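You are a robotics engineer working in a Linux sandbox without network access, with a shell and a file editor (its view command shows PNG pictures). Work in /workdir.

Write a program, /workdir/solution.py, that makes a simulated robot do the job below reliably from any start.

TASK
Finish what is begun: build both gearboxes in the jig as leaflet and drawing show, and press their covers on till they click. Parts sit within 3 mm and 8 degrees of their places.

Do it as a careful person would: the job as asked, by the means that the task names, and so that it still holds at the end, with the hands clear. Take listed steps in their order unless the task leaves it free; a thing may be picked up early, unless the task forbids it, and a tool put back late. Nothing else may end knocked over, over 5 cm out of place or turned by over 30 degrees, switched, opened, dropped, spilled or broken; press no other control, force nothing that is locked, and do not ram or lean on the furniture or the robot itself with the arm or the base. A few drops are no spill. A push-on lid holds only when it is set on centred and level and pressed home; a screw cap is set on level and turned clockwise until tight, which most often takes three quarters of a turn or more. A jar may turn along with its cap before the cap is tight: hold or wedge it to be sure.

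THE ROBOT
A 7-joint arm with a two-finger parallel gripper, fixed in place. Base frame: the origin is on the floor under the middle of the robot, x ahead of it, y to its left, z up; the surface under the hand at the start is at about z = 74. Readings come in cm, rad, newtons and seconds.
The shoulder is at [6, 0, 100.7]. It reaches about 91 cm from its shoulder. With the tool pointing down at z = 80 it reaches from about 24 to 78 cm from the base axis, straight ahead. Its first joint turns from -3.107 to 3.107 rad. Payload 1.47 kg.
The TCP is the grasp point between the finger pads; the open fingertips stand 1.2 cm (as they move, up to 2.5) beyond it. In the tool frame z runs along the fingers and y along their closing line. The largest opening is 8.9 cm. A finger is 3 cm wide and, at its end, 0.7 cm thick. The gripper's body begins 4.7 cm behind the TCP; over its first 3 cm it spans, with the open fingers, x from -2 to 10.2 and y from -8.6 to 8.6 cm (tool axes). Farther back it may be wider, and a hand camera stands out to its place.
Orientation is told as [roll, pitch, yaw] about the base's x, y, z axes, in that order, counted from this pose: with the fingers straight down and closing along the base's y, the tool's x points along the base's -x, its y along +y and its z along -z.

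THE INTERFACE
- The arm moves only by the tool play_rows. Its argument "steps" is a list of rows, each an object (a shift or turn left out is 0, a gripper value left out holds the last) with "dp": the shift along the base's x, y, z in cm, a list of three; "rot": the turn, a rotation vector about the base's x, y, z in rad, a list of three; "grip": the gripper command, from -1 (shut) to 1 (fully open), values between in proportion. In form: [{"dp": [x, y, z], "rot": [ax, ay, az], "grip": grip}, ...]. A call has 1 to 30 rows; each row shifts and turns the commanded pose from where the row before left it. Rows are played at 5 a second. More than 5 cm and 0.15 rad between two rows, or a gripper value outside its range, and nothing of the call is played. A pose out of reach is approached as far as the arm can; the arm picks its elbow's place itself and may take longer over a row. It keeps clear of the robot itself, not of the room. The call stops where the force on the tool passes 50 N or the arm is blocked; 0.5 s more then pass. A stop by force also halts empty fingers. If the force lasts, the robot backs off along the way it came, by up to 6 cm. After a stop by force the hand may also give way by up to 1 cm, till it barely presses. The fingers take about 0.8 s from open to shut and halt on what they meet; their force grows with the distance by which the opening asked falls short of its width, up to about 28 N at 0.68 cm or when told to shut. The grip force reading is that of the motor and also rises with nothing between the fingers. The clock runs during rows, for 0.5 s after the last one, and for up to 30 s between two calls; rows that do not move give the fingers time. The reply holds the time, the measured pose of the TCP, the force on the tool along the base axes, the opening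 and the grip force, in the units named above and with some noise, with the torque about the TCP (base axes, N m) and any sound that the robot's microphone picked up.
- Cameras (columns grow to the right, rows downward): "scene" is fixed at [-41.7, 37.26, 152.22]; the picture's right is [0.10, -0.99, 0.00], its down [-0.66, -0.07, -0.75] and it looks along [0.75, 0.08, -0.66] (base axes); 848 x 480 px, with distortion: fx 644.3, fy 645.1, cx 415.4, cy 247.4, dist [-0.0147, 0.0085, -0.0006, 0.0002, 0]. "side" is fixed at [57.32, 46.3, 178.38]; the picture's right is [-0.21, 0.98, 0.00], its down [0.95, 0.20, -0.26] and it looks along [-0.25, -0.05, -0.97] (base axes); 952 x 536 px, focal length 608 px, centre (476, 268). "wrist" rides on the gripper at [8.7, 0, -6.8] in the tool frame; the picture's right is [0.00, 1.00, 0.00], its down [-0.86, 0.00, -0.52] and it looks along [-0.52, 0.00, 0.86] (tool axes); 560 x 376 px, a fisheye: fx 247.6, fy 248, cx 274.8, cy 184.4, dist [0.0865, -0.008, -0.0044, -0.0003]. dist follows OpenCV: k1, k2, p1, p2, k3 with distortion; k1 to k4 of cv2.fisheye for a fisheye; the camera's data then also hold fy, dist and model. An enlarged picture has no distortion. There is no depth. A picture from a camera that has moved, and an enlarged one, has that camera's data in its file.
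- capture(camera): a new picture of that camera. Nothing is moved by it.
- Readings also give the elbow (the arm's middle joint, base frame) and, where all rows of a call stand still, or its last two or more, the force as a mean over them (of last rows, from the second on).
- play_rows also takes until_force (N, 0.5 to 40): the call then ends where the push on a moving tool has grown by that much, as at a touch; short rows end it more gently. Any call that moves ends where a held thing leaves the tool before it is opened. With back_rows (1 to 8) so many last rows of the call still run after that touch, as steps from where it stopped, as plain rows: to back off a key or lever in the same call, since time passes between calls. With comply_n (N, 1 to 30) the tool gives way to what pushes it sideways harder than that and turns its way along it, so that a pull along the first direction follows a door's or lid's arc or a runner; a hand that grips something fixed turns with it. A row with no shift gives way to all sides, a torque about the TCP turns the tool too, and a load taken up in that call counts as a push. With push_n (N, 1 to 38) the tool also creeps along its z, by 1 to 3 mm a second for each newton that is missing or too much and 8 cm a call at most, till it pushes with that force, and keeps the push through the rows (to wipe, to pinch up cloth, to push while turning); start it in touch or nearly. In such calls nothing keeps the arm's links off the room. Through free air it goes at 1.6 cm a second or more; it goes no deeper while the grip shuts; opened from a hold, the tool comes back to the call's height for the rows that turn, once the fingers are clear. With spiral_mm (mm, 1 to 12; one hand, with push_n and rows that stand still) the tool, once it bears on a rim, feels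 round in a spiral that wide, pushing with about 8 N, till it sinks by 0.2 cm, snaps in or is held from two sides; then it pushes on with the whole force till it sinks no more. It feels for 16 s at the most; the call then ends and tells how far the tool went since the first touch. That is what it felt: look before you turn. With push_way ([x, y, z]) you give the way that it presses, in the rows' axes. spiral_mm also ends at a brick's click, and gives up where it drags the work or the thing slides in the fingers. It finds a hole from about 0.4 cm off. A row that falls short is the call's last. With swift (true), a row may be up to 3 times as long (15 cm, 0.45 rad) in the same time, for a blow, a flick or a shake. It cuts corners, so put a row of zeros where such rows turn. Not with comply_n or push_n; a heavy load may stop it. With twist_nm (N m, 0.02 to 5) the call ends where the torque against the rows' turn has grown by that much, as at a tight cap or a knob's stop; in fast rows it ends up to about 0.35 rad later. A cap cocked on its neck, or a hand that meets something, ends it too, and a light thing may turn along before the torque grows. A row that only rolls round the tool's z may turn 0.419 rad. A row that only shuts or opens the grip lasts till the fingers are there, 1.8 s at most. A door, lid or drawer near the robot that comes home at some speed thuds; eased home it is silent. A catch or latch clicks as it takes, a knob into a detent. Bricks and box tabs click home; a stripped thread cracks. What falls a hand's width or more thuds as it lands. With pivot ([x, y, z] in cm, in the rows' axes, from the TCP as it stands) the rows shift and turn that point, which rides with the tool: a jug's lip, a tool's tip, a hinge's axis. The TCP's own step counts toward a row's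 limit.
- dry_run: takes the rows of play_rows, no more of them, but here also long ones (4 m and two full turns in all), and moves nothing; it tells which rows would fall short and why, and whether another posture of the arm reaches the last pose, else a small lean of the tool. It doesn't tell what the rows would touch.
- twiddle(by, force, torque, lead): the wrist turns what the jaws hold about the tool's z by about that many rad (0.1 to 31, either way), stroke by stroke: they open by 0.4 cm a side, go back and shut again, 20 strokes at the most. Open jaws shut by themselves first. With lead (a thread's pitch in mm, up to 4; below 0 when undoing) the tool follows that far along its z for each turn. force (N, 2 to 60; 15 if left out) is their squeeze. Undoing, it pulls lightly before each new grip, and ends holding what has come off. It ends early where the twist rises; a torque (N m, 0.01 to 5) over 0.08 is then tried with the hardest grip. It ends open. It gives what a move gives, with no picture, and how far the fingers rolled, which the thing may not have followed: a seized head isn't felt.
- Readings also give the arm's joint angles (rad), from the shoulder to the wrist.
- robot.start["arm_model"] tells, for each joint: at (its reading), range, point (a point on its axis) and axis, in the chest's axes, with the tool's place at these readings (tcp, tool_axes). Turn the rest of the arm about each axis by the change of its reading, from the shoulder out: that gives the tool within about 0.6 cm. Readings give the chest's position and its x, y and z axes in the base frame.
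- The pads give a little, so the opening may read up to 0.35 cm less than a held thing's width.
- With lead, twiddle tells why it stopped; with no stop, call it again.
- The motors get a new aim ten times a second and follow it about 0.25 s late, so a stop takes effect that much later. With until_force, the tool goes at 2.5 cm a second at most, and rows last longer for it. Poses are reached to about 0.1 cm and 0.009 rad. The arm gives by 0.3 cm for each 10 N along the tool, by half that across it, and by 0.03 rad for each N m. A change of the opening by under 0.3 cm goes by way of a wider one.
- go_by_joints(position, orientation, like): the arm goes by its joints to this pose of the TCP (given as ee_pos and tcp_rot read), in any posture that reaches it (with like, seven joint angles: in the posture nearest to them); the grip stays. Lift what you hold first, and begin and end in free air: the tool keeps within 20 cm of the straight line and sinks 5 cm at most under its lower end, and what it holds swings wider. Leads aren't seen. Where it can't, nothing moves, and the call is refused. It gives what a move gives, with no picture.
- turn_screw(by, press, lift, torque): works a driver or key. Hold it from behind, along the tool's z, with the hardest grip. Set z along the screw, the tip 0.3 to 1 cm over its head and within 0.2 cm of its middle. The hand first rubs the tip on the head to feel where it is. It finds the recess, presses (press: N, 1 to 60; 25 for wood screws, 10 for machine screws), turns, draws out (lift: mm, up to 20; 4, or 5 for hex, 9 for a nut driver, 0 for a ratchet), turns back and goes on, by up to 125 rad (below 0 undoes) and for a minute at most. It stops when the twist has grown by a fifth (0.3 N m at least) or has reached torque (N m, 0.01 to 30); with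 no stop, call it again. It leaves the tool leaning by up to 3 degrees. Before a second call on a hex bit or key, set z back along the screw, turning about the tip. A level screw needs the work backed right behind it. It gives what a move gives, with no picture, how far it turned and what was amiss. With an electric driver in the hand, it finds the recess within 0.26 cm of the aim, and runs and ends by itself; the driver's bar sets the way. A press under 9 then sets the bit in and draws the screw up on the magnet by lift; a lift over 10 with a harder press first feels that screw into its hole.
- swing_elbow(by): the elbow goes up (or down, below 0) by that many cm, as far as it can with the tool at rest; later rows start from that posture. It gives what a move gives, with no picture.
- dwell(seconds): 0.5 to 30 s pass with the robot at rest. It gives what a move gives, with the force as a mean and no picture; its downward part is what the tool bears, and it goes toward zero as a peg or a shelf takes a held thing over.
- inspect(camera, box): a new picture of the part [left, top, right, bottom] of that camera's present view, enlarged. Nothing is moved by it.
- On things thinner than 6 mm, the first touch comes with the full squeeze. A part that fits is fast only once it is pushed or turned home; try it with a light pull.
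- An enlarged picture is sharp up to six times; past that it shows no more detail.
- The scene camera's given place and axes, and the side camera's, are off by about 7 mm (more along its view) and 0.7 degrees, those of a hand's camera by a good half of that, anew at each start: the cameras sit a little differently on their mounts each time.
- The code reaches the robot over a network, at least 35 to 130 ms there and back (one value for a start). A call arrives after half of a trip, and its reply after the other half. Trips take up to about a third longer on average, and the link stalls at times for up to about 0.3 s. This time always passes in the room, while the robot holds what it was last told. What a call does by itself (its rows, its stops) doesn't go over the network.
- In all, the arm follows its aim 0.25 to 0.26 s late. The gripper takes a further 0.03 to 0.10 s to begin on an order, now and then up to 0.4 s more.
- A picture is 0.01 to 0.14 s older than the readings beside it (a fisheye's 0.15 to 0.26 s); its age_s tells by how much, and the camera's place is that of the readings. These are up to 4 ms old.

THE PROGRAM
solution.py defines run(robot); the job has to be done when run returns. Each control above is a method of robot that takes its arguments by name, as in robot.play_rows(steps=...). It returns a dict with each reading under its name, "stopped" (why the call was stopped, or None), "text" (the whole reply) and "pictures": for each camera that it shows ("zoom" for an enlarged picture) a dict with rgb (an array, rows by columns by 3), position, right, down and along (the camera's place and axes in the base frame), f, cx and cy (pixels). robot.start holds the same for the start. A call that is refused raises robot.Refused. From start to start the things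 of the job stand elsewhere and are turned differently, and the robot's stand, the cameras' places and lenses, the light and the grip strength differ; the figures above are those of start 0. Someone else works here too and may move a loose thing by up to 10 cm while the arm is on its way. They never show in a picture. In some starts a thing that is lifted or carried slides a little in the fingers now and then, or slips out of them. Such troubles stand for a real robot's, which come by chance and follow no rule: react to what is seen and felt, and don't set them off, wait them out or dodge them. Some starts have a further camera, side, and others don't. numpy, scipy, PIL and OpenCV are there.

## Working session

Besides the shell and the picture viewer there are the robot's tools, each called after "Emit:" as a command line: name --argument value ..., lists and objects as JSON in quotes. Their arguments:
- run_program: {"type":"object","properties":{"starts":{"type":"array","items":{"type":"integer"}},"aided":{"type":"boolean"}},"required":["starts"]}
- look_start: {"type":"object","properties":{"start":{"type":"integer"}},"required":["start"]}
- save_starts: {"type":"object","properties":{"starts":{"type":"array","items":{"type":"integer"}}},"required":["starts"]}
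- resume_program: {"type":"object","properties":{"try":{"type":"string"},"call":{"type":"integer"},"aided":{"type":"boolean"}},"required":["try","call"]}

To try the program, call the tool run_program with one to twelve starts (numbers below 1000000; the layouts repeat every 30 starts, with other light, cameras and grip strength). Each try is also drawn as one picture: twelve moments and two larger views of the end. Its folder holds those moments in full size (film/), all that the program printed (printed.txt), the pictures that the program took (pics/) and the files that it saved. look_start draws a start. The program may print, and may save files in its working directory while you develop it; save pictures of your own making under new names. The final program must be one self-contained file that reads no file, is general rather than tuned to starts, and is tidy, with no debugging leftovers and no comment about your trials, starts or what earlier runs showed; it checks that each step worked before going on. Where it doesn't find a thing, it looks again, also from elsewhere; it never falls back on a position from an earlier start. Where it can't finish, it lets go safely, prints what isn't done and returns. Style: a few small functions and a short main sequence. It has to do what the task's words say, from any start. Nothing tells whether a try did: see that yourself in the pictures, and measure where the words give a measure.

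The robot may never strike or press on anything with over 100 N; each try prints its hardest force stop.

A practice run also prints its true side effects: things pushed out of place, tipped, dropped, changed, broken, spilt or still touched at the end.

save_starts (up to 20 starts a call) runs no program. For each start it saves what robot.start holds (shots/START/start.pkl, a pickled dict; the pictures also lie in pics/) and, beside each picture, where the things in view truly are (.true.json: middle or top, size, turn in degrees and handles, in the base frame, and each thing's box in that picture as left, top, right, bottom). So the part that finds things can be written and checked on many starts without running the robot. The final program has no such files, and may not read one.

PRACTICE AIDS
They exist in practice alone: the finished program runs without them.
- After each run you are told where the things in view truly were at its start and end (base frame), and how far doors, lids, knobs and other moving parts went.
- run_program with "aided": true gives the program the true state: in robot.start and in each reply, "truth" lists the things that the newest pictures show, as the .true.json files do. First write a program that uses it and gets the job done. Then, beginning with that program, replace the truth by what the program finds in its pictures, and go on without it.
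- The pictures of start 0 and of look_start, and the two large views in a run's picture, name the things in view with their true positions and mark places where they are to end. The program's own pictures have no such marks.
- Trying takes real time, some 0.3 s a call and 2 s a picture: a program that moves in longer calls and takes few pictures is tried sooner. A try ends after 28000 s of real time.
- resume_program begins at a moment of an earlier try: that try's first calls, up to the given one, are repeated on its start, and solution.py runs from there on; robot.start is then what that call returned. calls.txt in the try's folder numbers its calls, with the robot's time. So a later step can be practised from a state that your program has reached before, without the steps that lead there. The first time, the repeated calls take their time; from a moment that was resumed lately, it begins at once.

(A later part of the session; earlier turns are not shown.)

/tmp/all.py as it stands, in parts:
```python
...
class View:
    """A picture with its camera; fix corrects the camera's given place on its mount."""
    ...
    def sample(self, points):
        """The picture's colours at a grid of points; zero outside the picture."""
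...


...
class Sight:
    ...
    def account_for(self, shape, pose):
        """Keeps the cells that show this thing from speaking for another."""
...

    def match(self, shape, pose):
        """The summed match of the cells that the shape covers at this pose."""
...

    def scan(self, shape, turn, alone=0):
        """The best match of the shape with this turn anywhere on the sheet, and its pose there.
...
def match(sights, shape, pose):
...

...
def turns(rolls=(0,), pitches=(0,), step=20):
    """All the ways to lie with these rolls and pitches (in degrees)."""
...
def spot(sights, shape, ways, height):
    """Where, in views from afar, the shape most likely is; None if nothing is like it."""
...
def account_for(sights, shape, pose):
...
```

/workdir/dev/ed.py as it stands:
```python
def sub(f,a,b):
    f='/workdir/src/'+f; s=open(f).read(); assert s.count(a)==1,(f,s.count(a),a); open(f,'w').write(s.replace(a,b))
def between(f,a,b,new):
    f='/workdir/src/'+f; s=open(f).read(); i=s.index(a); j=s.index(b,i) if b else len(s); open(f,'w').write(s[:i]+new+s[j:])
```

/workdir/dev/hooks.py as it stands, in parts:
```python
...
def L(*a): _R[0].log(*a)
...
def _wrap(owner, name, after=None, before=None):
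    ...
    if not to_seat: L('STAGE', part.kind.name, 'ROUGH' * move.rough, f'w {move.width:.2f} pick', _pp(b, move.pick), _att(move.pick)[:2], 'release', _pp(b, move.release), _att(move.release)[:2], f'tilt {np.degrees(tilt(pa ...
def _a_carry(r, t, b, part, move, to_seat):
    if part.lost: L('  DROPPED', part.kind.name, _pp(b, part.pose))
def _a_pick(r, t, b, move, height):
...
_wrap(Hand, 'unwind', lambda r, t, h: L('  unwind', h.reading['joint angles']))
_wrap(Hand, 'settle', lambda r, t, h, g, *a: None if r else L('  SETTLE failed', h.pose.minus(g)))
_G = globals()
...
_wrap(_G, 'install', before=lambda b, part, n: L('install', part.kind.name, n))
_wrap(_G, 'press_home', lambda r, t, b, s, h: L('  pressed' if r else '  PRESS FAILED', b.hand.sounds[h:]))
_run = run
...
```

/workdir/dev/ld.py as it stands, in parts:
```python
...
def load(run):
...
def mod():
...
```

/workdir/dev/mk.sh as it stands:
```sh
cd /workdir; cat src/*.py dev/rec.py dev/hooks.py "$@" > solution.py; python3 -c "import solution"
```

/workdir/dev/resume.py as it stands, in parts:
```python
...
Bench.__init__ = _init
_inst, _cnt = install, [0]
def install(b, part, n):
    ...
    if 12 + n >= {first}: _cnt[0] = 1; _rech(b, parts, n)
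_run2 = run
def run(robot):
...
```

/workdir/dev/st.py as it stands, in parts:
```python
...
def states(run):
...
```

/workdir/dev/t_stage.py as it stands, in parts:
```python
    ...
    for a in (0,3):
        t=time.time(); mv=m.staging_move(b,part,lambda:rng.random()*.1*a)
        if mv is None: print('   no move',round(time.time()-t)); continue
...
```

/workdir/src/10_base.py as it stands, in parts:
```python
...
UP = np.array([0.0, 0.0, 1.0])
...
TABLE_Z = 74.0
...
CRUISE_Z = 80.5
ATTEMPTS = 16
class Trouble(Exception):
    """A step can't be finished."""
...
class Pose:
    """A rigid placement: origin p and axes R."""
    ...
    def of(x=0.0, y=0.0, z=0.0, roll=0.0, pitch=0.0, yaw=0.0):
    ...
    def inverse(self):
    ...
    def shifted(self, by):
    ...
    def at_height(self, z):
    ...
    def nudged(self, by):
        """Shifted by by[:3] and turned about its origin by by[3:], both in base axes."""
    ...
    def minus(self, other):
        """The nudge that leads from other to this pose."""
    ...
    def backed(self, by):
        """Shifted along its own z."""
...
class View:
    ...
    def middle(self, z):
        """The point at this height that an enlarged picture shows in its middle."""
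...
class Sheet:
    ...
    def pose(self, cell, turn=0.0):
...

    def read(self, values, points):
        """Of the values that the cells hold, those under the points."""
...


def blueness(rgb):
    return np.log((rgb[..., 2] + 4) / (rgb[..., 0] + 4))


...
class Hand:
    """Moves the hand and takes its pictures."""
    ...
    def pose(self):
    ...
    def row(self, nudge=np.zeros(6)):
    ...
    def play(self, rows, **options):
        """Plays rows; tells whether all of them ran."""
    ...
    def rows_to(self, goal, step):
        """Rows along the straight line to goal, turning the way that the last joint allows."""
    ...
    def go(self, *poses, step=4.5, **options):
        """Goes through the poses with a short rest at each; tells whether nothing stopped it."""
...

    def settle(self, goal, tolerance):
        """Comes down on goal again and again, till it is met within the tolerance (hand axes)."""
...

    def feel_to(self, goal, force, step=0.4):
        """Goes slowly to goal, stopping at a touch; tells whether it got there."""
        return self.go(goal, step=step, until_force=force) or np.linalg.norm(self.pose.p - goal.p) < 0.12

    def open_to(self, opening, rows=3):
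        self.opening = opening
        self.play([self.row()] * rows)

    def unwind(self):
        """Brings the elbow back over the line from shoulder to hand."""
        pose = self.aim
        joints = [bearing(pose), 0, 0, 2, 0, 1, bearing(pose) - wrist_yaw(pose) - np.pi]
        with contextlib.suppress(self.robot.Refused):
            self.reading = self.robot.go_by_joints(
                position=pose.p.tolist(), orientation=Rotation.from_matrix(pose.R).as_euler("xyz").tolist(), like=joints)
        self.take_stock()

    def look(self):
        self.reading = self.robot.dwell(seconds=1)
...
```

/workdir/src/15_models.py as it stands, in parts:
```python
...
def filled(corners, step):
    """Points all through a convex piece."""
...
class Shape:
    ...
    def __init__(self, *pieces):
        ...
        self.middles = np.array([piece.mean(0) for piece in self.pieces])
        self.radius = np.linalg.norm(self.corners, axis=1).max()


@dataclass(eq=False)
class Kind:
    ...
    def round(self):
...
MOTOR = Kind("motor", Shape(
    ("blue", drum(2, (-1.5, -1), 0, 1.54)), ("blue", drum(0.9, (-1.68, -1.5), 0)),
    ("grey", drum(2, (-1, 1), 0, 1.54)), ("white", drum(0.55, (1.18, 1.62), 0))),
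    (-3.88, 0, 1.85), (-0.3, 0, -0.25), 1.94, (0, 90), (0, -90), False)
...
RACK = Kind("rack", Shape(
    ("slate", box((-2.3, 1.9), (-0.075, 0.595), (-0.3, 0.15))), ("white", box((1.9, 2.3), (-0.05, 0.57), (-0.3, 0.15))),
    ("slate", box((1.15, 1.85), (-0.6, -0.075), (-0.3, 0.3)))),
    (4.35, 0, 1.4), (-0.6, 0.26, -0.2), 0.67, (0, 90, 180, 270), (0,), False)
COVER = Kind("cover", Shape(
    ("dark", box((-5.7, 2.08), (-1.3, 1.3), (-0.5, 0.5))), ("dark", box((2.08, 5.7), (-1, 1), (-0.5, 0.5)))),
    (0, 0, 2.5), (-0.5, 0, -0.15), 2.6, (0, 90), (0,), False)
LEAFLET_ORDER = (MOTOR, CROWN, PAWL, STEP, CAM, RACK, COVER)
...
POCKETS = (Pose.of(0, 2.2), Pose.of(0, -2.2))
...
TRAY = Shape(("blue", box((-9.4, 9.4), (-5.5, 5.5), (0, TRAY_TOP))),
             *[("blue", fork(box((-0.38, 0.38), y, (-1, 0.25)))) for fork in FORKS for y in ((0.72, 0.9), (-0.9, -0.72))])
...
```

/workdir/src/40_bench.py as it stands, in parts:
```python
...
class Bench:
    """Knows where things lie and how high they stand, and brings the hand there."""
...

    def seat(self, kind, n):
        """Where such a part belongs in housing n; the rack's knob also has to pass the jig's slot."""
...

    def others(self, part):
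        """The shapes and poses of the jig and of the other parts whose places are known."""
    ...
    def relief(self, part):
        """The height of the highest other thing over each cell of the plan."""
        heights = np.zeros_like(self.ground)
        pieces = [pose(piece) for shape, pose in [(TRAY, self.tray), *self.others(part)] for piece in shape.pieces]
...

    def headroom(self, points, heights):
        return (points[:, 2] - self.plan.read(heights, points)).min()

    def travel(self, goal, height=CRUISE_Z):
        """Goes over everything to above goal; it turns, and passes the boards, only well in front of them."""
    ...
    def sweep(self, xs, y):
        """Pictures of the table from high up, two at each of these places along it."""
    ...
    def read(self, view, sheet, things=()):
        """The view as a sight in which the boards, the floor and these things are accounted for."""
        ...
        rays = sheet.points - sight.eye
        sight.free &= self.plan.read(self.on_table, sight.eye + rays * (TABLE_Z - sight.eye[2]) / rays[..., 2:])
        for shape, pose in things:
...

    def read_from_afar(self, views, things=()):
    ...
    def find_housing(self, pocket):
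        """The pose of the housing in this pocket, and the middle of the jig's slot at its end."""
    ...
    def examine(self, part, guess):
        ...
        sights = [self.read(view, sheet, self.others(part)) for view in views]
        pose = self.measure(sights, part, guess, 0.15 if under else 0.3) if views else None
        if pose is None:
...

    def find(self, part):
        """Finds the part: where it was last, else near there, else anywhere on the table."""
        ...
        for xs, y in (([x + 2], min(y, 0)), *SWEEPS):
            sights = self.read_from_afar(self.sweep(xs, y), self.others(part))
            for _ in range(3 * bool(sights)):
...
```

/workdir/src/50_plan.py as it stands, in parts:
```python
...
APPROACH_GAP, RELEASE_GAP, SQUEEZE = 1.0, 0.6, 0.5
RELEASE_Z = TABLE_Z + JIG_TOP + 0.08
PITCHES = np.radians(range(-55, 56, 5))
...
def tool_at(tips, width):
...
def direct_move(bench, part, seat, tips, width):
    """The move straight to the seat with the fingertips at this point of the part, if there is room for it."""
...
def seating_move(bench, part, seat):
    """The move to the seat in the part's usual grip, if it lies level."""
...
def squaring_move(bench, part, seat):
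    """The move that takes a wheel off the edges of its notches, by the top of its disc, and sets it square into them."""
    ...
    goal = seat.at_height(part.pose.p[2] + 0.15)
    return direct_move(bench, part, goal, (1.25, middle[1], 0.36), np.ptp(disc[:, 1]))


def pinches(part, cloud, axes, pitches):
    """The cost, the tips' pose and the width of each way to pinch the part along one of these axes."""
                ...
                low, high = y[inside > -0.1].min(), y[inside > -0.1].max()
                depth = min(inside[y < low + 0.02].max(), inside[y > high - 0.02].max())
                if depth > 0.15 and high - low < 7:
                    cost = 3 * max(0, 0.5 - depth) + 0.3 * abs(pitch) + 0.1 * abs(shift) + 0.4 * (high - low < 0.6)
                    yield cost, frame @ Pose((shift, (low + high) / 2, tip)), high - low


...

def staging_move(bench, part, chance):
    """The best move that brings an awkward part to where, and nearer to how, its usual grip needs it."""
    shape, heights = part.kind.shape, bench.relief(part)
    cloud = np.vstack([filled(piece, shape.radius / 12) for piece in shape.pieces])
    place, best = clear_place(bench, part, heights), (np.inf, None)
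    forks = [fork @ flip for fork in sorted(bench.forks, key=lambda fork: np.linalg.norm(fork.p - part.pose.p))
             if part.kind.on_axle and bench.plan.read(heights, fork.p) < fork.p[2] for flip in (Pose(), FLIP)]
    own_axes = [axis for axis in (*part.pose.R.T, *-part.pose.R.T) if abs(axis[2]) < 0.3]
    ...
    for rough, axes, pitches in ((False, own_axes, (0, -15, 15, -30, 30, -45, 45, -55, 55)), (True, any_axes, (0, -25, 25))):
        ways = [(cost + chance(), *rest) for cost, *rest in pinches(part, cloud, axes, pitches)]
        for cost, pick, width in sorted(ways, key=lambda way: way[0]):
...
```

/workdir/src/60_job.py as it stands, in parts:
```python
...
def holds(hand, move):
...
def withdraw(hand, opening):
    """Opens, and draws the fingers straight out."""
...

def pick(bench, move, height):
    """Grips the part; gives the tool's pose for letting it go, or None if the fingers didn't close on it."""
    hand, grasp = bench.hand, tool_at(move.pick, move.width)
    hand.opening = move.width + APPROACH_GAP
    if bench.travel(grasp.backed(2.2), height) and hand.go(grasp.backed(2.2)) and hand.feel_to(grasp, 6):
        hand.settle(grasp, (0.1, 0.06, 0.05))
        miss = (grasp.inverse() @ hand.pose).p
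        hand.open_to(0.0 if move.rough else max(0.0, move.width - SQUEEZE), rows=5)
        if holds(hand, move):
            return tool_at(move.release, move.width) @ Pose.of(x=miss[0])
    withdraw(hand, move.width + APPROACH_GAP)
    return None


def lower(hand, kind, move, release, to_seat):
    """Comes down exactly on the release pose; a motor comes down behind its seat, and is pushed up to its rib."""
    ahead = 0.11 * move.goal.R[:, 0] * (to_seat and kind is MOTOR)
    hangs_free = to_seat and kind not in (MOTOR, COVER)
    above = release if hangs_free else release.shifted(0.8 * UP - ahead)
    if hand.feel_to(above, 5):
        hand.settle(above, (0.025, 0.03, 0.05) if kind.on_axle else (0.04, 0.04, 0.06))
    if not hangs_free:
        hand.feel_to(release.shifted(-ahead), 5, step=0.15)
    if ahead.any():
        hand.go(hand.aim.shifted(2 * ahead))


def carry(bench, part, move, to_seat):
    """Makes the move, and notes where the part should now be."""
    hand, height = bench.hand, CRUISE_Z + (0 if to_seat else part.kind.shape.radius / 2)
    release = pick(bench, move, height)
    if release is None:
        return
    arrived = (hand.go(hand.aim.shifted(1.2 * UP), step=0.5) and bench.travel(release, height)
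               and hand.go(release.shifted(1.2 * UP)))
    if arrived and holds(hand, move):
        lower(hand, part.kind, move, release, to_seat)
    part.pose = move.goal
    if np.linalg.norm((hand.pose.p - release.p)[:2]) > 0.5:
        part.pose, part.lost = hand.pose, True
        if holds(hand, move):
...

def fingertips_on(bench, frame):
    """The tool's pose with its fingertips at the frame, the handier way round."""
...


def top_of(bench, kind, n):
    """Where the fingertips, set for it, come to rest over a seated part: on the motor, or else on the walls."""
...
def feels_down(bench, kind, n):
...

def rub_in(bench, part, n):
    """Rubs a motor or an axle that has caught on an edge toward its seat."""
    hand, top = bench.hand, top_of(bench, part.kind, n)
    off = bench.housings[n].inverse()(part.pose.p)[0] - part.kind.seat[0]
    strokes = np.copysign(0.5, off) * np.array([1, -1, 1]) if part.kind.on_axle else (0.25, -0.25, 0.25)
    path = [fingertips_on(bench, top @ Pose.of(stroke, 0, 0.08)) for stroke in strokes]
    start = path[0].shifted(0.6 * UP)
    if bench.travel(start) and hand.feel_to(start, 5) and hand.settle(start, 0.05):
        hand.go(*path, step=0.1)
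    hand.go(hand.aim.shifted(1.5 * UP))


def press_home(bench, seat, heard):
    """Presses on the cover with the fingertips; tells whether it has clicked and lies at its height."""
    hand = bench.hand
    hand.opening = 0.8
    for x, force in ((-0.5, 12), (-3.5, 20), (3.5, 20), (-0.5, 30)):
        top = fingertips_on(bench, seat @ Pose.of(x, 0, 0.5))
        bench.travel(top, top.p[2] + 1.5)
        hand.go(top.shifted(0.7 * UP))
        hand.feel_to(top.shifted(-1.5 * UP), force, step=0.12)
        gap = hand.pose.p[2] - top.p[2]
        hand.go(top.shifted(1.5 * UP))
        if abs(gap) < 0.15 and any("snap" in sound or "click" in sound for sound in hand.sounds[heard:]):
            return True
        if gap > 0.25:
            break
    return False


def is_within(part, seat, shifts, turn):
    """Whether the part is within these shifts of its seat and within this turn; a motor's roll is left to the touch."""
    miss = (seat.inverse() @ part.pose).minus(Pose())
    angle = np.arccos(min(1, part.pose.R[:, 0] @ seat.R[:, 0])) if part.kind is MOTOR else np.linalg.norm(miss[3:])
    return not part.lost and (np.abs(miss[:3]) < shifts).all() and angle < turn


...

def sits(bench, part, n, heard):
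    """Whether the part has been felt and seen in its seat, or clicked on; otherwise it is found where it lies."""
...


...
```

View /workdir/v/a.jpg

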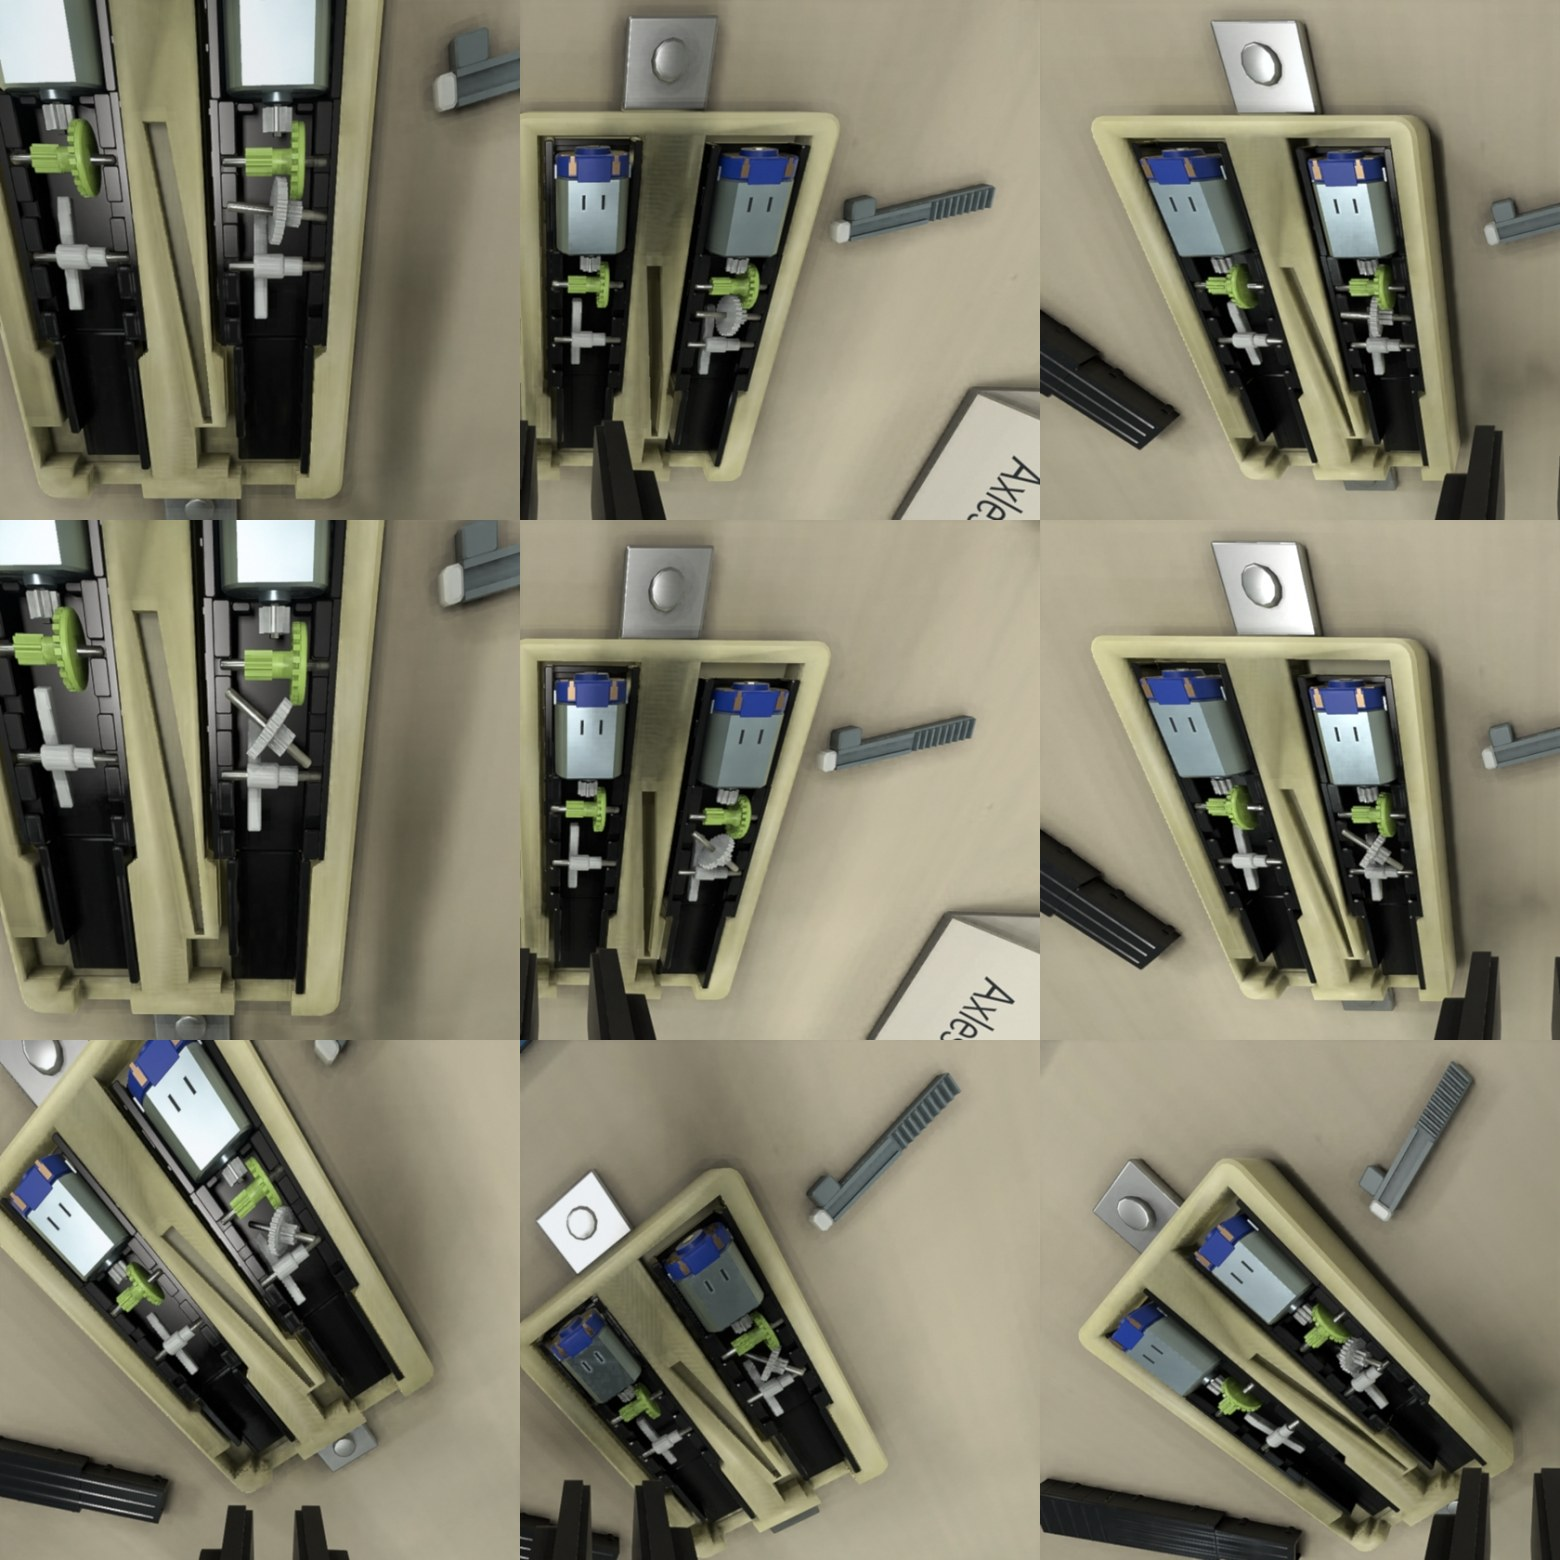

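```bash
cd /workdir && sed -n '/install rack 0/,/install cover 0/p' runs/022_start33/log.txt | cut -c1-150; python3 dev/calls.py runs/022_start33 548 570 | cut -c1-140;  python3 dev/calls.py runs/022_start33 630 642 | cut -c1-140; python3 dev/calls.py runs/022_start35 180 194 | cut -c1-180
```

```text
[539 850s] install rack 0
[548 862s]   measure rack [ 16.73 -10.25   0.34] y95 tilt 4 like 0.75 1s err 0.0 z0.3 t0
[551 871s]    # stopped in row 7: the force on the tool changed by as much as was asked; the commanded pose now lies on the row's line, as far along a
[553 874s]   PICK FAILED 1.69 0.67
[555 880s]   unwind [-0.475, -0.168, -0.136, 2.426, -0.033, 0.881, -2.161]
[564 892s]   measure rack [ 16.66 -10.24   0.34] y95 tilt 1 like 0.66 1s err 0.1 z0.3 t0
[567 899s]    # stopped in row 7: the force on the tool changed by as much as was asked; the commanded pose now lies on the row's line, as far along a
[574 910s]    # stopped in row 12: the held thing left the tool; the commanded pose is now the measured one  [] [38.44, -19.12, 80.51] 0.01
[577 914s]   DROPPED rack [10.13 -6.13  6.51] y-132
[577 914s] SWEEP [33.] -10
[581 921s]   EXAMINE lost rack [14.59 -8.95  1.  ] y82
[590 934s]   measure rack [14.82 -9.    0.36] y81 tilt 5 like 0.85 6s err 0.1 z0.3 t0
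[609 974s]   felt rack -0.03
[618 983s]   measure rack [4.39 2.2  1.5 ] y-0 tilt 5 like 0.50 1s err 0.1 z1.4 t0
[618 983s]   housing [0.17 2.23 0.  ] y0 0.2 err [0.06 0.1 ]
[618 983s]   near rack [-0.13 -0.03  0.1 ] [ 4. -3. -0.]
[618 983s] install rack 1
[627 995s]   measure rack [24.87 -4.56  0.35] y-88 tilt 3 like 0.67 1s err 0.1 z0.3 t0
[635 1014s]    # stopped in row 4: the force on the tool changed by as much as was asked; the commanded pose now lies on the row's line, as far along 
[642 1024s]   FELT HIGH rack 0.14
[651 1033s]   measure rack [ 4.65 -2.15  1.52] y1 tilt 3 like 0.51 5s err 0.2 z1.4 t0
[651 1033s]   housing [ 0.29 -2.09  0.  ] y-0 -0.1 err [-0.02  0.07]
[651 1033s] STAGE rack  w 0.62 pick [ 6.15 -1.9   2.56] y2 [ 4. 55.] release [16.31 -2.78  1.42] y2 [ 0. 55.] tilt 1
[684 1096s]   SETTLE failed [-0.   -0.14  0.07  0.    0.    0.  ]
[687 1101s]   PICK FAILED 1.61 0.6200000000000001
[691 1108s]   felt rack -0.09
[700 1117s]   measure rack [ 4.66 -2.26  1.54] y1 tilt 2 like 0.47 1s err 0.2 z1.4 t0
[700 1117s]   housing [ 0.3  -2.19  0.  ] y-0 -0.2 err [-0.01  0.08]
[700 1117s]   near rack [ 0.01 -0.08  0.14] [2. 1. 1.]
[704 1125s]   felt rack -0.07
[708 1131s]   felt cam wheel 0.01
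[712 1136s]   felt stop pawl 0.04
[716 1142s]   felt step wheel 0.02
[720 1147s]   felt crown wheel 0.01
[724 1153s]    # stopped in row 2: the held thing left the tool; the commanded pose is now the measured one  [] [46.61, -4.99, 80.25] 0.41
[724 1153s]   felt motor 0.57
[724 1153s] install cover 0
549 play_ 18  g1.67 -> [ 16.6 -10.9   6.5] y-85 w1.69 gf0.1 F[-0.3, -1.1, 0.2] 
550 play_ 2  g1.67 -> [ 16.61 -10.98   4.83] y-85 w1.69 gf0.1 F[0.1, 0.4, -0.2] 
551 play_ 7 {'until_force': 6} g1.67 -> [ 16.52 -10.98   2.52] y-85 w1.69 gf0.1 F[0.4, 0.2, 0.9] stopped in row 7: the force on the tool cha
552 play_ 3  g1.67 -> [ 16.52 -10.98   2.52] y-85 w1.69 gf0.1 F[-0.5, 0.4, 0.7] 
553 play_ 4  g1.67 -> [ 16.48 -10.99   3.93] y-85 w1.69 gf0.1 F[0.5, -0.1, 0.7] 
554 play_ 18  g1.67 -> [13.79 -6.62 15.88] y-0 w1.69 gf0.0 F[0.0, -0.3, 0.2] 
555 go_by    -> [13.74 -6.46 16.  ] y-0 w1.69 gf0.0 F[0.5, 0.4, 0.1] 
556 play_ 18  g1.67 -> [ 17.51 -18.17   7.64] y-85 w1.69 gf0.1 F[0.0, -0.1, 0.2] 
557 dwell    -> [ 17.52 -18.16   7.64] y-85 w1.69 gf0.0 F[0.0, -0.2, 0.4] 
559 play_ 3  g1.67 -> [ 11.53 -13.07   7.85] y-84 w1.69 gf0.0 F[0.6, 0.8, 0.7] 
560 dwell    -> [ 11.57 -13.1    7.86] y-84 w1.69 gf0.0 F[-1.0, 0.2, 0.2] 
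562 play_ 4  g1.67 -> [ 22.51 -11.98   7.58] y-85 w1.69 gf0.1 F[-0.1, 0.3, 0.2] 
563 dwell    -> [ 22.46 -11.97   7.58] y-85 w1.69 gf0.0 F[0.0, 0.3, 0.0] 
565 play_ 5  g1.67 -> [ 16.59 -10.88   6.35] y-85 w1.69 gf0.1 F[-0.3, -0.5, -0.9] 
566 play_ 2  g1.67 -> [ 16.62 -10.81   4.69] y-85 w1.69 gf0.1 F[-0.7, 0.6, 0.0] 
567 play_ 7 {'until_force': 6} g1.67 -> [ 16.46 -10.91   2.54] y-85 w1.69 gf0.0 F[0.3, 0.1, 0.2] stopped in row 7: the force on the tool cha
568 play_ 4  g1.67 -> [ 16.48 -10.9    2.67] y-85 w1.69 gf0.0 F[-1.0, 0.3, -0.3] 
569 play_ 4  g1.67 -> [ 16.43 -10.74   2.6 ] y-85 w1.69 gf0.1 F[-0.5, 0.0, 0.5] 
570 play_ 4  g1.67 -> [ 16.4  -10.86   2.53] y-84 w1.69 gf0.0 F[0.1, 0.9, 0.7] 
630 play_ 7 {'until_force': 6} g1.67 -> [25.05 -3.93  2.55] y-89 w1.69 gf0.0 F[-1.5, 0.9, 2.1] 
631 play_ 5  g0.17 -> [25.03 -3.89  2.51] y-89 w0.7 gf27.9 F[-0.9, -1.4, 2.2] 
632 play_ 4  g0.17 -> [25.14 -3.9   3.74] y-89 w0.7 gf27.7 F[0.2, 0.4, -0.4] 
633 play_ 18  g0.17 -> [ 4.21 -1.76  6.29] y-1 w0.7 gf28.0 F[-0.9, -0.6, 0.3] 
634 play_ 2  g0.17 -> [ 4.21 -1.8   5.49] y-1 w0.7 gf27.1 F[0.1, 0.0, 0.7] 
635 play_ 4 {'until_force': 5} g0.17 -> [ 4.09 -1.68  4.49] y-1 w0.7 gf27.2 F[-0.3, 0.3, 0.9] stopped in row 4: the force on the tool change
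636 play_ 3  g1.27 -> [ 4.1  -1.69  4.52] y-1 w1.28 gf0.0 F[-0.4, -0.2, -0.3] 
637 play_ 3  g1.27 -> [ 4.1  -1.69  4.52] y-1 w1.28 gf0.1 F[-1.0, -0.2, 1.2] 
638 play_ 4  g1.27 -> [ 4.12 -1.67  6.06] y-1 w1.28 gf0.0 F[0.3, -0.2, -0.1] 
639 play_ 4  g0.40 -> [ 5.54 -2.17  6.53] y-1 w0.37 gf0.0 F[-0.4, -0.5, 0.6] 
640 play_ 6 {'until_force': 5} g0.40 -> [ 5.53 -2.24  4.84] y-1 w0.37 gf0.1 F[-1.2, -1.2, 2.7] 
641 play_ 4  g0.40 -> [ 5.51 -2.17  4.63] y-1 w0.48 gf1.4 F[-3.8, 1.4, 9.3] 
642 play_ 2  g0.40 -> [ 5.54 -2.15  6.53] y-1 w0.42 gf0.1 F[-0.1, 0.1, 0.2] 
180 play_ 4  g1.70 -> [-1.52 -2.09  4.58] y0 w2.17 gf13.0 F[0.6, 0.1, 0.4] 
181 play_ 4  g1.70 -> [-1.51 -2.08  4.57] y0 w2.17 gf13.2 F[0.5, -0.6, -0.4] 
182 play_ 4  g1.70 -> [-1.5  -2.06  4.54] y0 w2.17 gf12.5 F[0.9, 0.5, 0.1] 
183 play_ 4  g1.70 -> [-1.49 -2.06  4.62] y0 w2.17 gf12.7 F[-0.5, -0.1, 0.6] 
184 play_ 4  g1.70 -> [-1.42 -2.12  4.64] y0 w2.17 gf12.5 F[0.2, 0.5, 0.6] 
185 play_ 4  g1.70 -> [-1.62 -2.08  4.66] y0 w2.17 gf12.8 F[-0.5, 0.2, 0.3] 
186 play_ 4  g1.70 -> [-1.63 -2.1   4.62] y0 w2.17 gf12.0 F[0.5, -0.6, -0.3] 
187 play_ 4  g1.70 -> [-1.54 -2.16  4.53] y0 w2.17 gf13.1 F[0.6, 0.0, 0.3] 
188 play_ 3  g2.80 -> [-1.55 -2.15  4.5 ] y0 w2.81 gf0.1 F[0.2, -0.7, 0.9] stopped in row 3: the force on the tool passed its
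189 play_ 3  g2.00 -> [-1.54 -2.16  4.52] y0 w2.0 gf0.8 F[-0.6, 0.7, 0.7] 
190 play_ 3  g2.80 -> [-1.54 -2.16  4.52] y0 w2.8 gf0.0 F[0.2, -1.0, 0.2] 
191 play_ 4  g2.80 -> [-1.61 -2.23  5.98] y0 w2.8 gf0.1 F[0.4, -0.1, 0.6] 
192 play_ 4  g1.55 -> [-0.61 -2.21  6.4 ] y0 w1.55 gf0.1 F[-0.5, 0.2, -0.3] 
193 play_ 6 {'until_force': 5} g1.55 -> [-0.56 -2.13  4.76] y0 w1.55 gf0.1 F[0.7, -0.2, -0.1] 
194 play_ 4  g1.55 -> [-0.56 -2.05  4.52] y0 w1.55 gf0.4 F[0.2, -1.0, 3.5] 
```

```bash
cd /workdir && cp -r src src_bak_0300 && python3 - <<'E'
import sys; sys.path.insert(0,'dev')
from ed import *
between('10_base.py','    def settle(','    def open_to(','''    def feel_to(self, goal, force, step=0.4):
        """Goes slowly to goal, stopping at a touch; tells whether it got that far down."""
        return self.go(goal, step=step, until_force=force) or (self.pose.p - goal.p) @ goal.R[:, 2] < 0.12

    def settle(self, goal, tolerance, force=5):
        """Feels its way to just above goal, and comes down on it till it is met within the tolerance (hand axes)."""
        if not self.feel_to(goal.backed(0.3), force):
            return False
        for count in range(30):
            self.aim = self.aim.nudged(self.pose.minus(self.aim) / (count + 2))
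            if not self.play(self.rows_to(goal.backed(0.2), 1) + self.rows_to(goal, 1) + [self.row()] * 2):
                return False
            miss = (self.pose.p - goal.p) @ goal.R
            if (np.abs(miss) < np.multiply(tolerance, 1 + count / 20)).all() or miss[2] > 0.25:
                break
        return miss[2] < 0.25

''')
sub('15_models.py','(4.35, 0, 1.4), (-0.6, 0.26, -0.2)','(4.35, 0, 1.4), (-0.6, 0.26, -0.17)')
sub('15_models.py','''        self.radius = np.linalg.norm(self.corners, axis=1).max()
''','''        self.radius = np.linalg.norm(self.corners, axis=1).max()
        self.cloud = np.vstack([filled(piece, 0.06) for piece in self.pieces])
''')
between('40_bench.py','        heights = np.zeros_like(self.ground)','    def headroom(','''        heights = self.ground.copy()
        points = np.vstack([pose(shape.cloud) for shape, pose in [(TRAY, self.tray), *self.others(part)]])
        np.maximum.at(heights, self.plan.index(points), points[:, 2])
        return heights

''')
between('10_base.py','    def read(self, values, points):','def blueness','''    def index(self, points):
        """The rows and columns of the cells under the points."""
        cells = np.clip(self.cells(points).round().astype(int), 0, np.subtract(self.points.shape[1::-1], 1))
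        return cells[..., 1], cells[..., 0]


''')
sub('40_bench.py','self.plan.read(heights, points)','heights[self.plan.index(points)]')
sub('40_bench.py','self.plan.read(self.on_table, sight.eye + rays * (TABLE_Z - sight.eye[2]) / rays[..., 2:])','self.on_table[self.plan.index(sight.eye + rays * (TABLE_Z - sight.eye[2]) / rays[..., 2:])]')
sub('50_plan.py','bench.plan.read(heights, fork.p)','heights[bench.plan.index(fork.p)]')
sub('40_bench.py','0.15 if under else 0.3)','0.3 if not under else 0.2 if part.lost else 0.15)')
sub('40_bench.py','self.read_from_afar(self.sweep(xs, y), self.others(part))','self.read_from_afar(self.sweep(xs, y), [(TRAY, self.tray), *self.others(part)])')
sub('50_plan.py','JIG_TOP + 0.08','JIG_TOP + 0.12')
sub('50_plan.py','''    return direct_move(bench, part, goal, (1.25, middle[1], 0.36), np.ptp(disc[:, 1]))
''','''    moves = (direct_move(bench, part, goal, (x, middle[1], 0.36), np.ptp(disc[:, 1])) for x in (1.25, 1.45))
    return next(filter(None, moves), None)
''')
between('60_job.py','def pick(','def fingertips_on(','''def pick(bench, move, height):
    """Grips the part; gives the tool's pose for letting it go, or None if the fingers didn't close on it."""
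    hand, grasp = bench.hand, tool_at(move.pick, move.width)
    hand.opening = move.width + APPROACH_GAP
    if bench.travel(grasp.backed(2.2), height) and hand.go(grasp.backed(2.2)) and hand.settle(grasp, (0.1, 0.06, 0.05)):
        miss = (grasp.inverse() @ hand.pose).p
        hand.open_to(0.0 if move.rough else max(0.0, move.width - SQUEEZE), rows=5)
        if holds(hand, move):
            return tool_at(move.release, move.width) @ Pose.of(x=miss[0])
    withdraw(hand, move.width + APPROACH_GAP)
    return None


def lower(hand, release, way=np.zeros(3), starts=(0,), end=0):
    """Lowers the held part till it rests. It comes down at the first of the starts along the way that is free, and is slid to the end."""
    for start in starts:
        low = release.shifted(start * way)
        if hand.settle(low.shifted(0.8 * UP), (0.04, 0.04, 0.06)) and hand.feel_to(low, 5, step=0.15):
            hand.go(hand.aim.shifted((end - start) * way))
            return


def lay_in(hand, kind, move, release):
    """Brings the held part to its seat, keeping the motor and the cover clear of the rib in front of the motor."""
    if kind is MOTOR:
        lower(hand, release, move.goal.R[:, 0], (-0.11,), 0.11)
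    elif kind is COVER:
        lower(hand, release, move.goal.R[:, 0], (0.12, 0.27, -0.05))
    elif hand.settle(release, (0.025, 0.03, 0.05)) and kind.on_axle and move.width == kind.width:
        hand.open_to(move.width + RELEASE_GAP)
        hand.open_to(move.width - 0.2)    # shutting once more centres an axle that has come down on a wall


def carry(bench, part, move, to_seat):
    """Makes the move, and notes where to look for the part next."""
    hand, height = bench.hand, CRUISE_Z + (0 if to_seat else part.kind.shape.radius / 2)
    release = pick(bench, move, height)
    if release is None:
        return
    arrived = (hand.go(hand.aim.shifted(1.2 * UP), step=0.5) and bench.travel(release, height)
               and hand.go(release.shifted(1.2 * UP)))
    if holds(hand, move) and arrived:
        lay_in(hand, part.kind, move, release) if to_seat else lower(hand, release)
        part.pose = move.goal
    elif holds(hand, move):
        hand.feel_to(hand.aim.at_height(TABLE_Z + 2.7), 4)
        part.pose, part.lost = hand.pose, True
    withdraw(hand, move.width + RELEASE_GAP)


''')
between('60_job.py','def rub_in(','def is_within(','''def rub_in(bench, part, n):
    """Rubs a part that has caught on an edge toward its seat: a rack sideways, all else lengthways."""
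    hand, top = bench.hand, top_of(bench, part.kind, n)
    lying = bench.seat(part.kind, n).inverse() @ part.pose
    if part.kind is RACK:
        stroke = (0, 0.5 if lying.R[2, 1] < -0.7 else -0.5)
    else:
        stroke = (np.copysign(0.5, lying.p[0]) if part.kind.on_axle else 0.25, 0)
    path = [fingertips_on(bench, top @ Pose.of(*np.multiply(stroke, way), 0.08)) for way in (1, -1, 1)[:3 - (part.kind is RACK)]]
    if bench.travel(path[0]) and hand.settle(path[0].shifted(0.6 * UP), 0.05):
        hand.go(*path, step=0.1)
    hand.go(hand.aim.shifted(1.5 * UP))


def press_home(bench, cover, n, heard):
    """Presses on the cover with the fingertips; tells whether it has clicked and lies at its height."""
    hand, seat = bench.hand, bench.seat(COVER, n)
    hand.opening = 0.8
    for x, force in ((-0.5, 12), (-3.5, 20), (3.5, 20), (-0.5, 30)):
        top = fingertips_on(bench, seat @ Pose.of(x, 0, 0.5))
        bench.travel(top, top.p[2] + 1.5)
        hand.go(top.shifted(0.9 * UP))
        hand.feel_to(top.shifted(-1.5 * UP), force, step=0.12)
        gap = hand.pose.p[2] - top.p[2]
        hand.go(top.shifted(1.5 * UP))
        if abs(gap) < 0.15 and any("snap" in sound or "click" in sound for sound in hand.sounds[heard:]):
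            return True
        if abs(gap) > 0.25:
            break
    cover.pose, cover.lost = seat.shifted(gap * UP), gap < -0.25
    return False


''')
between('60_job.py','def sits(',None,'''def sits(bench, part, n):
    """Whether the part has been felt and seen in its seat; otherwise it is found where it lies."""
    placed = is_over_seat(bench, part, n)
    down = placed and feels_down(bench, part.kind, n)
    part.askew = placed and not down and part.kind is RACK
    bench.find(part)
    return down and is_within(part, bench.seat(part.kind, n), (0.35, 0.35, 0.5), 0.45)


def bring(bench, part, n, attempt):
    """Carries the part to its seat, or, if it lies awkwardly or has to come out again, to a better place."""
    move = None if is_over_seat(bench, part, n) else seating_move(bench, part, bench.seat(part.kind, n))
    aside = None if move else staging_move(bench, part, attempt)
    if move or aside:
        carry(bench, part, move or aside, to_seat=bool(move))


def install(bench, part, n):
    """Brings the part to its seat in housing n, and makes sure that it sits there."""
    kind, mends = part.kind, 0
    for attempt in range(ATTEMPTS):
        if sits(bench, part, n):
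            return
        if is_over_seat(bench, part, n) and mends < 4:
            mends += 1
            move = squaring_move(bench, part, bench.seat(kind, n)) if kind.round else None
            carry(bench, part, move, to_seat=True) if move else rub_in(bench, part, n)
        else:
            mends = 0
            bring(bench, part, n, attempt)
    raise Trouble(f"a {kind.name} couldn't be brought to its seat")


def recheck(bench, n):
    """Feels over all that is in housing n, from the rack back to the motor, and mends what has come up."""
    for kind in sorted(LEAFLET_ORDER[:-1], key=lambda kind: -kind.seat[0]):
        if not feels_down(bench, kind, n):
            install(bench, bench.part(kind, n), n)
    bench.housings[n], _ = bench.find_housing(bench.housings[n])


def close(bench, cover, n):
    """Lays the cover on housing n and presses it home; a cover that doesn't click is taken off, and put on anew."""
    heard, checked = len(bench.hand.sounds), False
    for attempt in range(ATTEMPTS):
        if is_over_seat(bench, cover, n):
            checked = False
            if press_home(bench, cover, n, heard):
                return
        if not is_over_seat(bench, cover, n):
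            if not checked:
                recheck(bench, n)
            checked = True
            bench.find(cover)
        bring(bench, cover, n, attempt)
    raise Trouble("a cover didn't click on")


def run(robot):
    hand = Hand(robot)
    hand.opening = 3.0
    steps = [(kind, n) for kind in LEAFLET_ORDER for n in range(len(POCKETS))]
    try:
        bench = Bench(hand)
        while steps:
            kind, n = steps[0]
            (close if kind is COVER else install)(bench, bench.part(kind, n), n)
            steps.pop(0)
        print("Both gearboxes are built, and their covers have clicked on.")
    except (Trouble, robot.Refused) as trouble:
        print(f"Stopped, as {trouble}. Not done:", ", ".join(f"{kind.name} {n + 1}" for kind, n in steps))
    hand.go(hand.aim.at_height(max(hand.aim.p[2], TABLE_Z + 18)))
''')
sub('40_bench.py','''    def seat(self, kind, n):''','''    def part(self, kind, n):
        return [part for part in self.parts if part.kind is kind][n]

    def seat(self, kind, n):''')
sub('50_plan.py','''def staging_move(bench, part, chance):
    """The best move that brings an awkward part to where, and nearer to how, its usual grip needs it."""
    shape, heights = part.kind.shape, bench.relief(part)
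''','''def staging_move(bench, part, attempt):
    """The best move that brings an awkward part to where, and nearer to how, its usual grip needs it.

    With each attempt the choice is left more to chance, so that a grip that fails isn't tried for ever.
    """
    shape, heights, chance = part.kind.shape, bench.relief(part), np.random.default_rng(attempt).random
''')
sub('50_plan.py','cost + chance(),','cost + 0.1 * attempt * chance(),')
s=open('dev/hooks.py').read()
s=s.replace("lambda r, t, b, s, h: L('  pressed'","lambda r, t, b, c, n, h: L('  pressed'")
s=s.replace("_wrap(_G, 'press_home'","_wrap(_G, 'close', before=lambda b, part, n: L('install', part.kind.name, n))\n_wrap(_G, 'press_home'")
s=s.replace("def _a_carry(r, t, b, part, move, to_seat):\n    if part.lost:","def _a_carry(r, t, b, part, move, to_seat):\n    if part.pose is not move.goal:")
s=s.replace("lambda r, t, h, g, *a: None if r","lambda r, t, h, g, *a: None if r")
open('dev/hooks.py','w').write(s)
s=open('dev/resume.py').read()
i=s.index('_inst, _cnt'); j=s.index('_run2 = run')
s=s[:i]+'''_cnt = [0]
def _gate(f):
    def g(b, part, n):
        k = 2 * LEAFLET_ORDER.index(part.kind) + n
        if _cnt[0] or k == {first}:
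            _cnt[0] = 1
            if k >= {first + count}: raise Trouble('the test is over')
            f(b, part, n)
    return g
install, close = _gate(install), _gate(close)
'''+s[j:]
open('dev/resume.py','w').write(s)
s=open('dev/t_stage.py').read().replace('lambda:rng.random()*.1*a','a'); open('dev/t_stage.py','w').write(s)
E
time bash dev/mk.sh; timeout 500 python3 dev/t_stage.py 022_start30:345 022_start30:364 022_start30:379 021_start22:1473:a
```

```text
022_start30:345 step wheel [-0.69  2.43  2.  ] [-10.   0.  -7.] like 0.42 1s truth [-0.7   2.39  2.  ] 97
     w 0.22 pick [0.56 2.36 2.44] [ 10.   0. 173.] rel [-17.89   6.17   2.1 ] [   0.    0. -180.] goal [-19.14   6.16   1.65] [0. 0. 0.] 4s
     w 0.22 pick [-1.66  2.7   2.73] [ 11. -15. 170.] rel [-20.3    6.17   2.11] [   0.    0. -180.] goal [-19.14   6.16   1.65] [  0. -15.   0.] 5s
022_start30:364 step wheel [-0.34  2.37  2.14] [ -0.   0. -37.] like 0.29 1s truth [-0.34  2.32  2.1 ] 90
     w 0.22 pick [0.19 1.98 2.59] [  0.   0. 143.] rel [-18.49   6.17   2.1 ] [  0.   0. 180.] goal [-19.14   6.16   1.65] [ 0.  0. -0.] 5s
     w 0.22 pick [-0.51  2.52  2.67] [  0. -15. 142.] rel [-19.5    6.17   2.11] [  0.   0. 180.] goal [-19.14   6.16   1.65] [  0. -15.  -0.] 5s
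022_start30:379 step wheel [-0.27  2.59  1.77] [ 23.   0. -52.] like 0.20 7s truth [-0.2  2.6  1.7] 65
   no move 7
   no move 6
021_start22:1473:a rack [ 4.4  -1.92  1.43] [82. -3.  0.] like 0.58 5s truth [ 4.45 -1.7   1.7 ] 90
   no move 14
   no move 15
real	0m3.355s
user	0m3.774s
sys	0m0.559s
```

```bash
cd /workdir && python3 - <<'E'
import sys; sys.path.insert(0,'dev')
from ed import *
sub('50_plan.py','def pinches(part, cloud, axes, pitches):','def pinches(part, cloud, axes, pitches, rough):')
sub('50_plan.py','''                depth = min(inside[y < low + 0.02].max(), inside[y > high - 0.02].max())
                if depth > 0.15 and high - low < 7:
                    cost = 3 * max(0, 0.5 - depth) + 0.3 * abs(pitch) + 0.1 * abs(shift) + 0.4 * (high - low < 0.6)
''','''                depth = min(inside[y < low + 0.02].max(), inside[y > high - 0.02].max()) + rough * inside.max() / 2
                if depth > 0.15 - 0.1 * rough and high - low < 7:
                    cost = 3 * max(0, 0.5 - depth) + 0.3 * abs(pitch) + 0.1 * abs(shift) + 0.4 * (high - low < 0.6 and not rough)
''')
sub('50_plan.py','pinches(part, cloud, axes, pitches)]','pinches(part, cloud, axes, pitches, rough)]')
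E
timeout 500 python3 dev/t_stage.py 022_start30:379 022_start30:415 021_start22:1473:a 021_start4:1301:a
cat > dev/t_lost.py <<'E'
import sys,time; sys.path.insert(0,'/workdir/dev')
from st import *
m=mod(); run='runs/'+sys.argv[1]; a,b_=int(sys.argv[2]),int(sys.argv[3]); R=load(run); S=states(run)
s=[s for s in S if s['n']>=b_ and s['kind']=='examine'][0]; b=bench(m,run,s); part=b.parts[s['part']]; kind=part.kind
V=[m.View(r['pic'],b.fix) for r in R if 'file' in r and a<=r['n']<=b_]; print(len(V),kind.name)
for things in (b.others(part),[(m.TRAY,b.tray)]+b.others(part)):
    sights=b.read_from_afar(V,things)
    for _ in range(3):
        g=m.spot(sights,kind.shape,m.turns(kind.rolls[::2],kind.pitches[::4],30),75)
        if g is None: break
        print(b.jig.inverse()(g.p),round(m.match(sights,kind.shape,g))); m.account_for(sights,kind.shape,g)
    print()
E
timeout 500 python3 dev/t_lost.py 022_start31 333 349; timeout 500 python3 dev/t_lost.py 022_start31 350 373
```

```text
022_start30:379 step wheel [-0.27  2.59  1.77] [ 23.   0. -52.] like 0.20 9s truth [-0.2  2.6  1.7] 65
    ROUGH w 1.41 pick [-1.02  3.35  2.77] [  0. -25. 150.] rel [11.08 -6.01  2.01] [  0. -45. -99.] goal [11.46 -5.44  0.72] [15. 18. 58.] 15s
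    ROUGH w 1.41 pick [-1.02  3.35  2.77] [  0. -25. 150.] rel [11.08 -6.01  2.01] [  0. -45. -99.] goal [11.46 -5.44  0.72] [15. 18. 58.] 16s
022_start30:415 step wheel [-0.25  2.57  1.75] [ 25.   0. -50.] like 0.23 8s truth [-0.2  2.6  1.7] 65
    ROUGH w 1.41 pick [-1.    3.33  2.74] [  0. -25. 150.] rel [11.08 -6.02  2.01] [  0. -45. -99.] goal [11.46 -5.44  0.73] [17. 19. 60.] 16s
    ROUGH w 1.41 pick [-1.    3.33  2.74] [  0. -25. 150.] rel [11.08 -6.02  2.01] [  0. -45. -99.] goal [11.46 -5.44  0.73] [17. 19. 60.] 13s
021_start22:1473:a rack [ 4.4  -1.92  1.43] [82. -3.  0.] like 0.58 5s truth [ 4.45 -1.7   1.7 ] 90
   no move 28
   no move 29
021_start4:1301:a rack [ 4.19 -2.09  1.82] [-85.   5.  -5.] like 0.60 6s truth [ 4.23 -2.11  1.7 ] 90
    ROUGH w 0.76 pick [ 6.11 -0.72  2.12] [   0.    0. -105.] rel [ 18.06 -11.85   2.4 ] [   0.   50. -105.] goal [ 16.37 -12.37   0.82] [-36.  -4.  -4.] 23s
    ROUGH w 0.76 pick [ 6.11 -0.72  2.12] [   0.    0. -105.] rel [ 18.06 -11.85   2.4 ] [   0.   50. -105.] goal [ 16.37 -12.37   0.82] [-36.  -4.  -4.] 32s
9 stop pawl


12 stop pawl
[ 4.72 -2.39  1.  ] 172
[ 2.88 -2.13  1.  ] 109
[-0.08 -1.67  1.  ] 37

[ 4.72 -2.39  1.  ] 172
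[ 2.88 -2.13  1.  ] 109
[-0.08 -1.67  1.  ] 37
```

```bash
cd /workdir && cat > /tmp/t.py <<'E'
import sys,time; sys.path.insert(0,'/workdir/dev')
from st import *
m=mod(); run='runs/022_start31'; a,b_=350,373; R=load(run); S=states(run)
s=[s for s in S if s['n']>=b_ and s['kind']=='examine'][0]; b=bench(m,run,s); part=b.parts[s['part']]; kind=part.kind
V=[m.View(r['pic'],b.fix) for r in R if 'file' in r and a<=r['n']<=b_]
sights=b.read_from_afar(V,[(m.TRAY,b.tray)]+b.others(part)); ims=[]
for v,si in zip(V,sights):
    c=si.sheet.cells(b.tray.p).round().astype(int)
    if (c>40).all() and (c<300).all() and si.seen[c[1],c[0]]:
        w=np.s_[max(0,c[1]-60):c[1]+60,max(0,c[0]-100):c[0]+100]
        t=[v.sample(si.sheet.points)[w][...,::-1]]+[np.dstack([(x[w]+1)*127]*3) for x in (si['white'],si.free*2.-1)]
        ims.append(np.hstack([cv2.resize(np.uint8(x),(500,300),interpolation=cv2.INTER_NEAREST) for x in t]))
        print(max(si.scan(kind.shape,w_,alone=1)[0] for w_ in m.turns((0,),(0,),30)))
cv2.imwrite('v/a.jpg',np.vstack(ims[:3]))
E
python3 /tmp/t.py
```

```text
1.1785801649093628
1.3145040611561853e-13
0.941542387008667
1.438849039914203e-13
```

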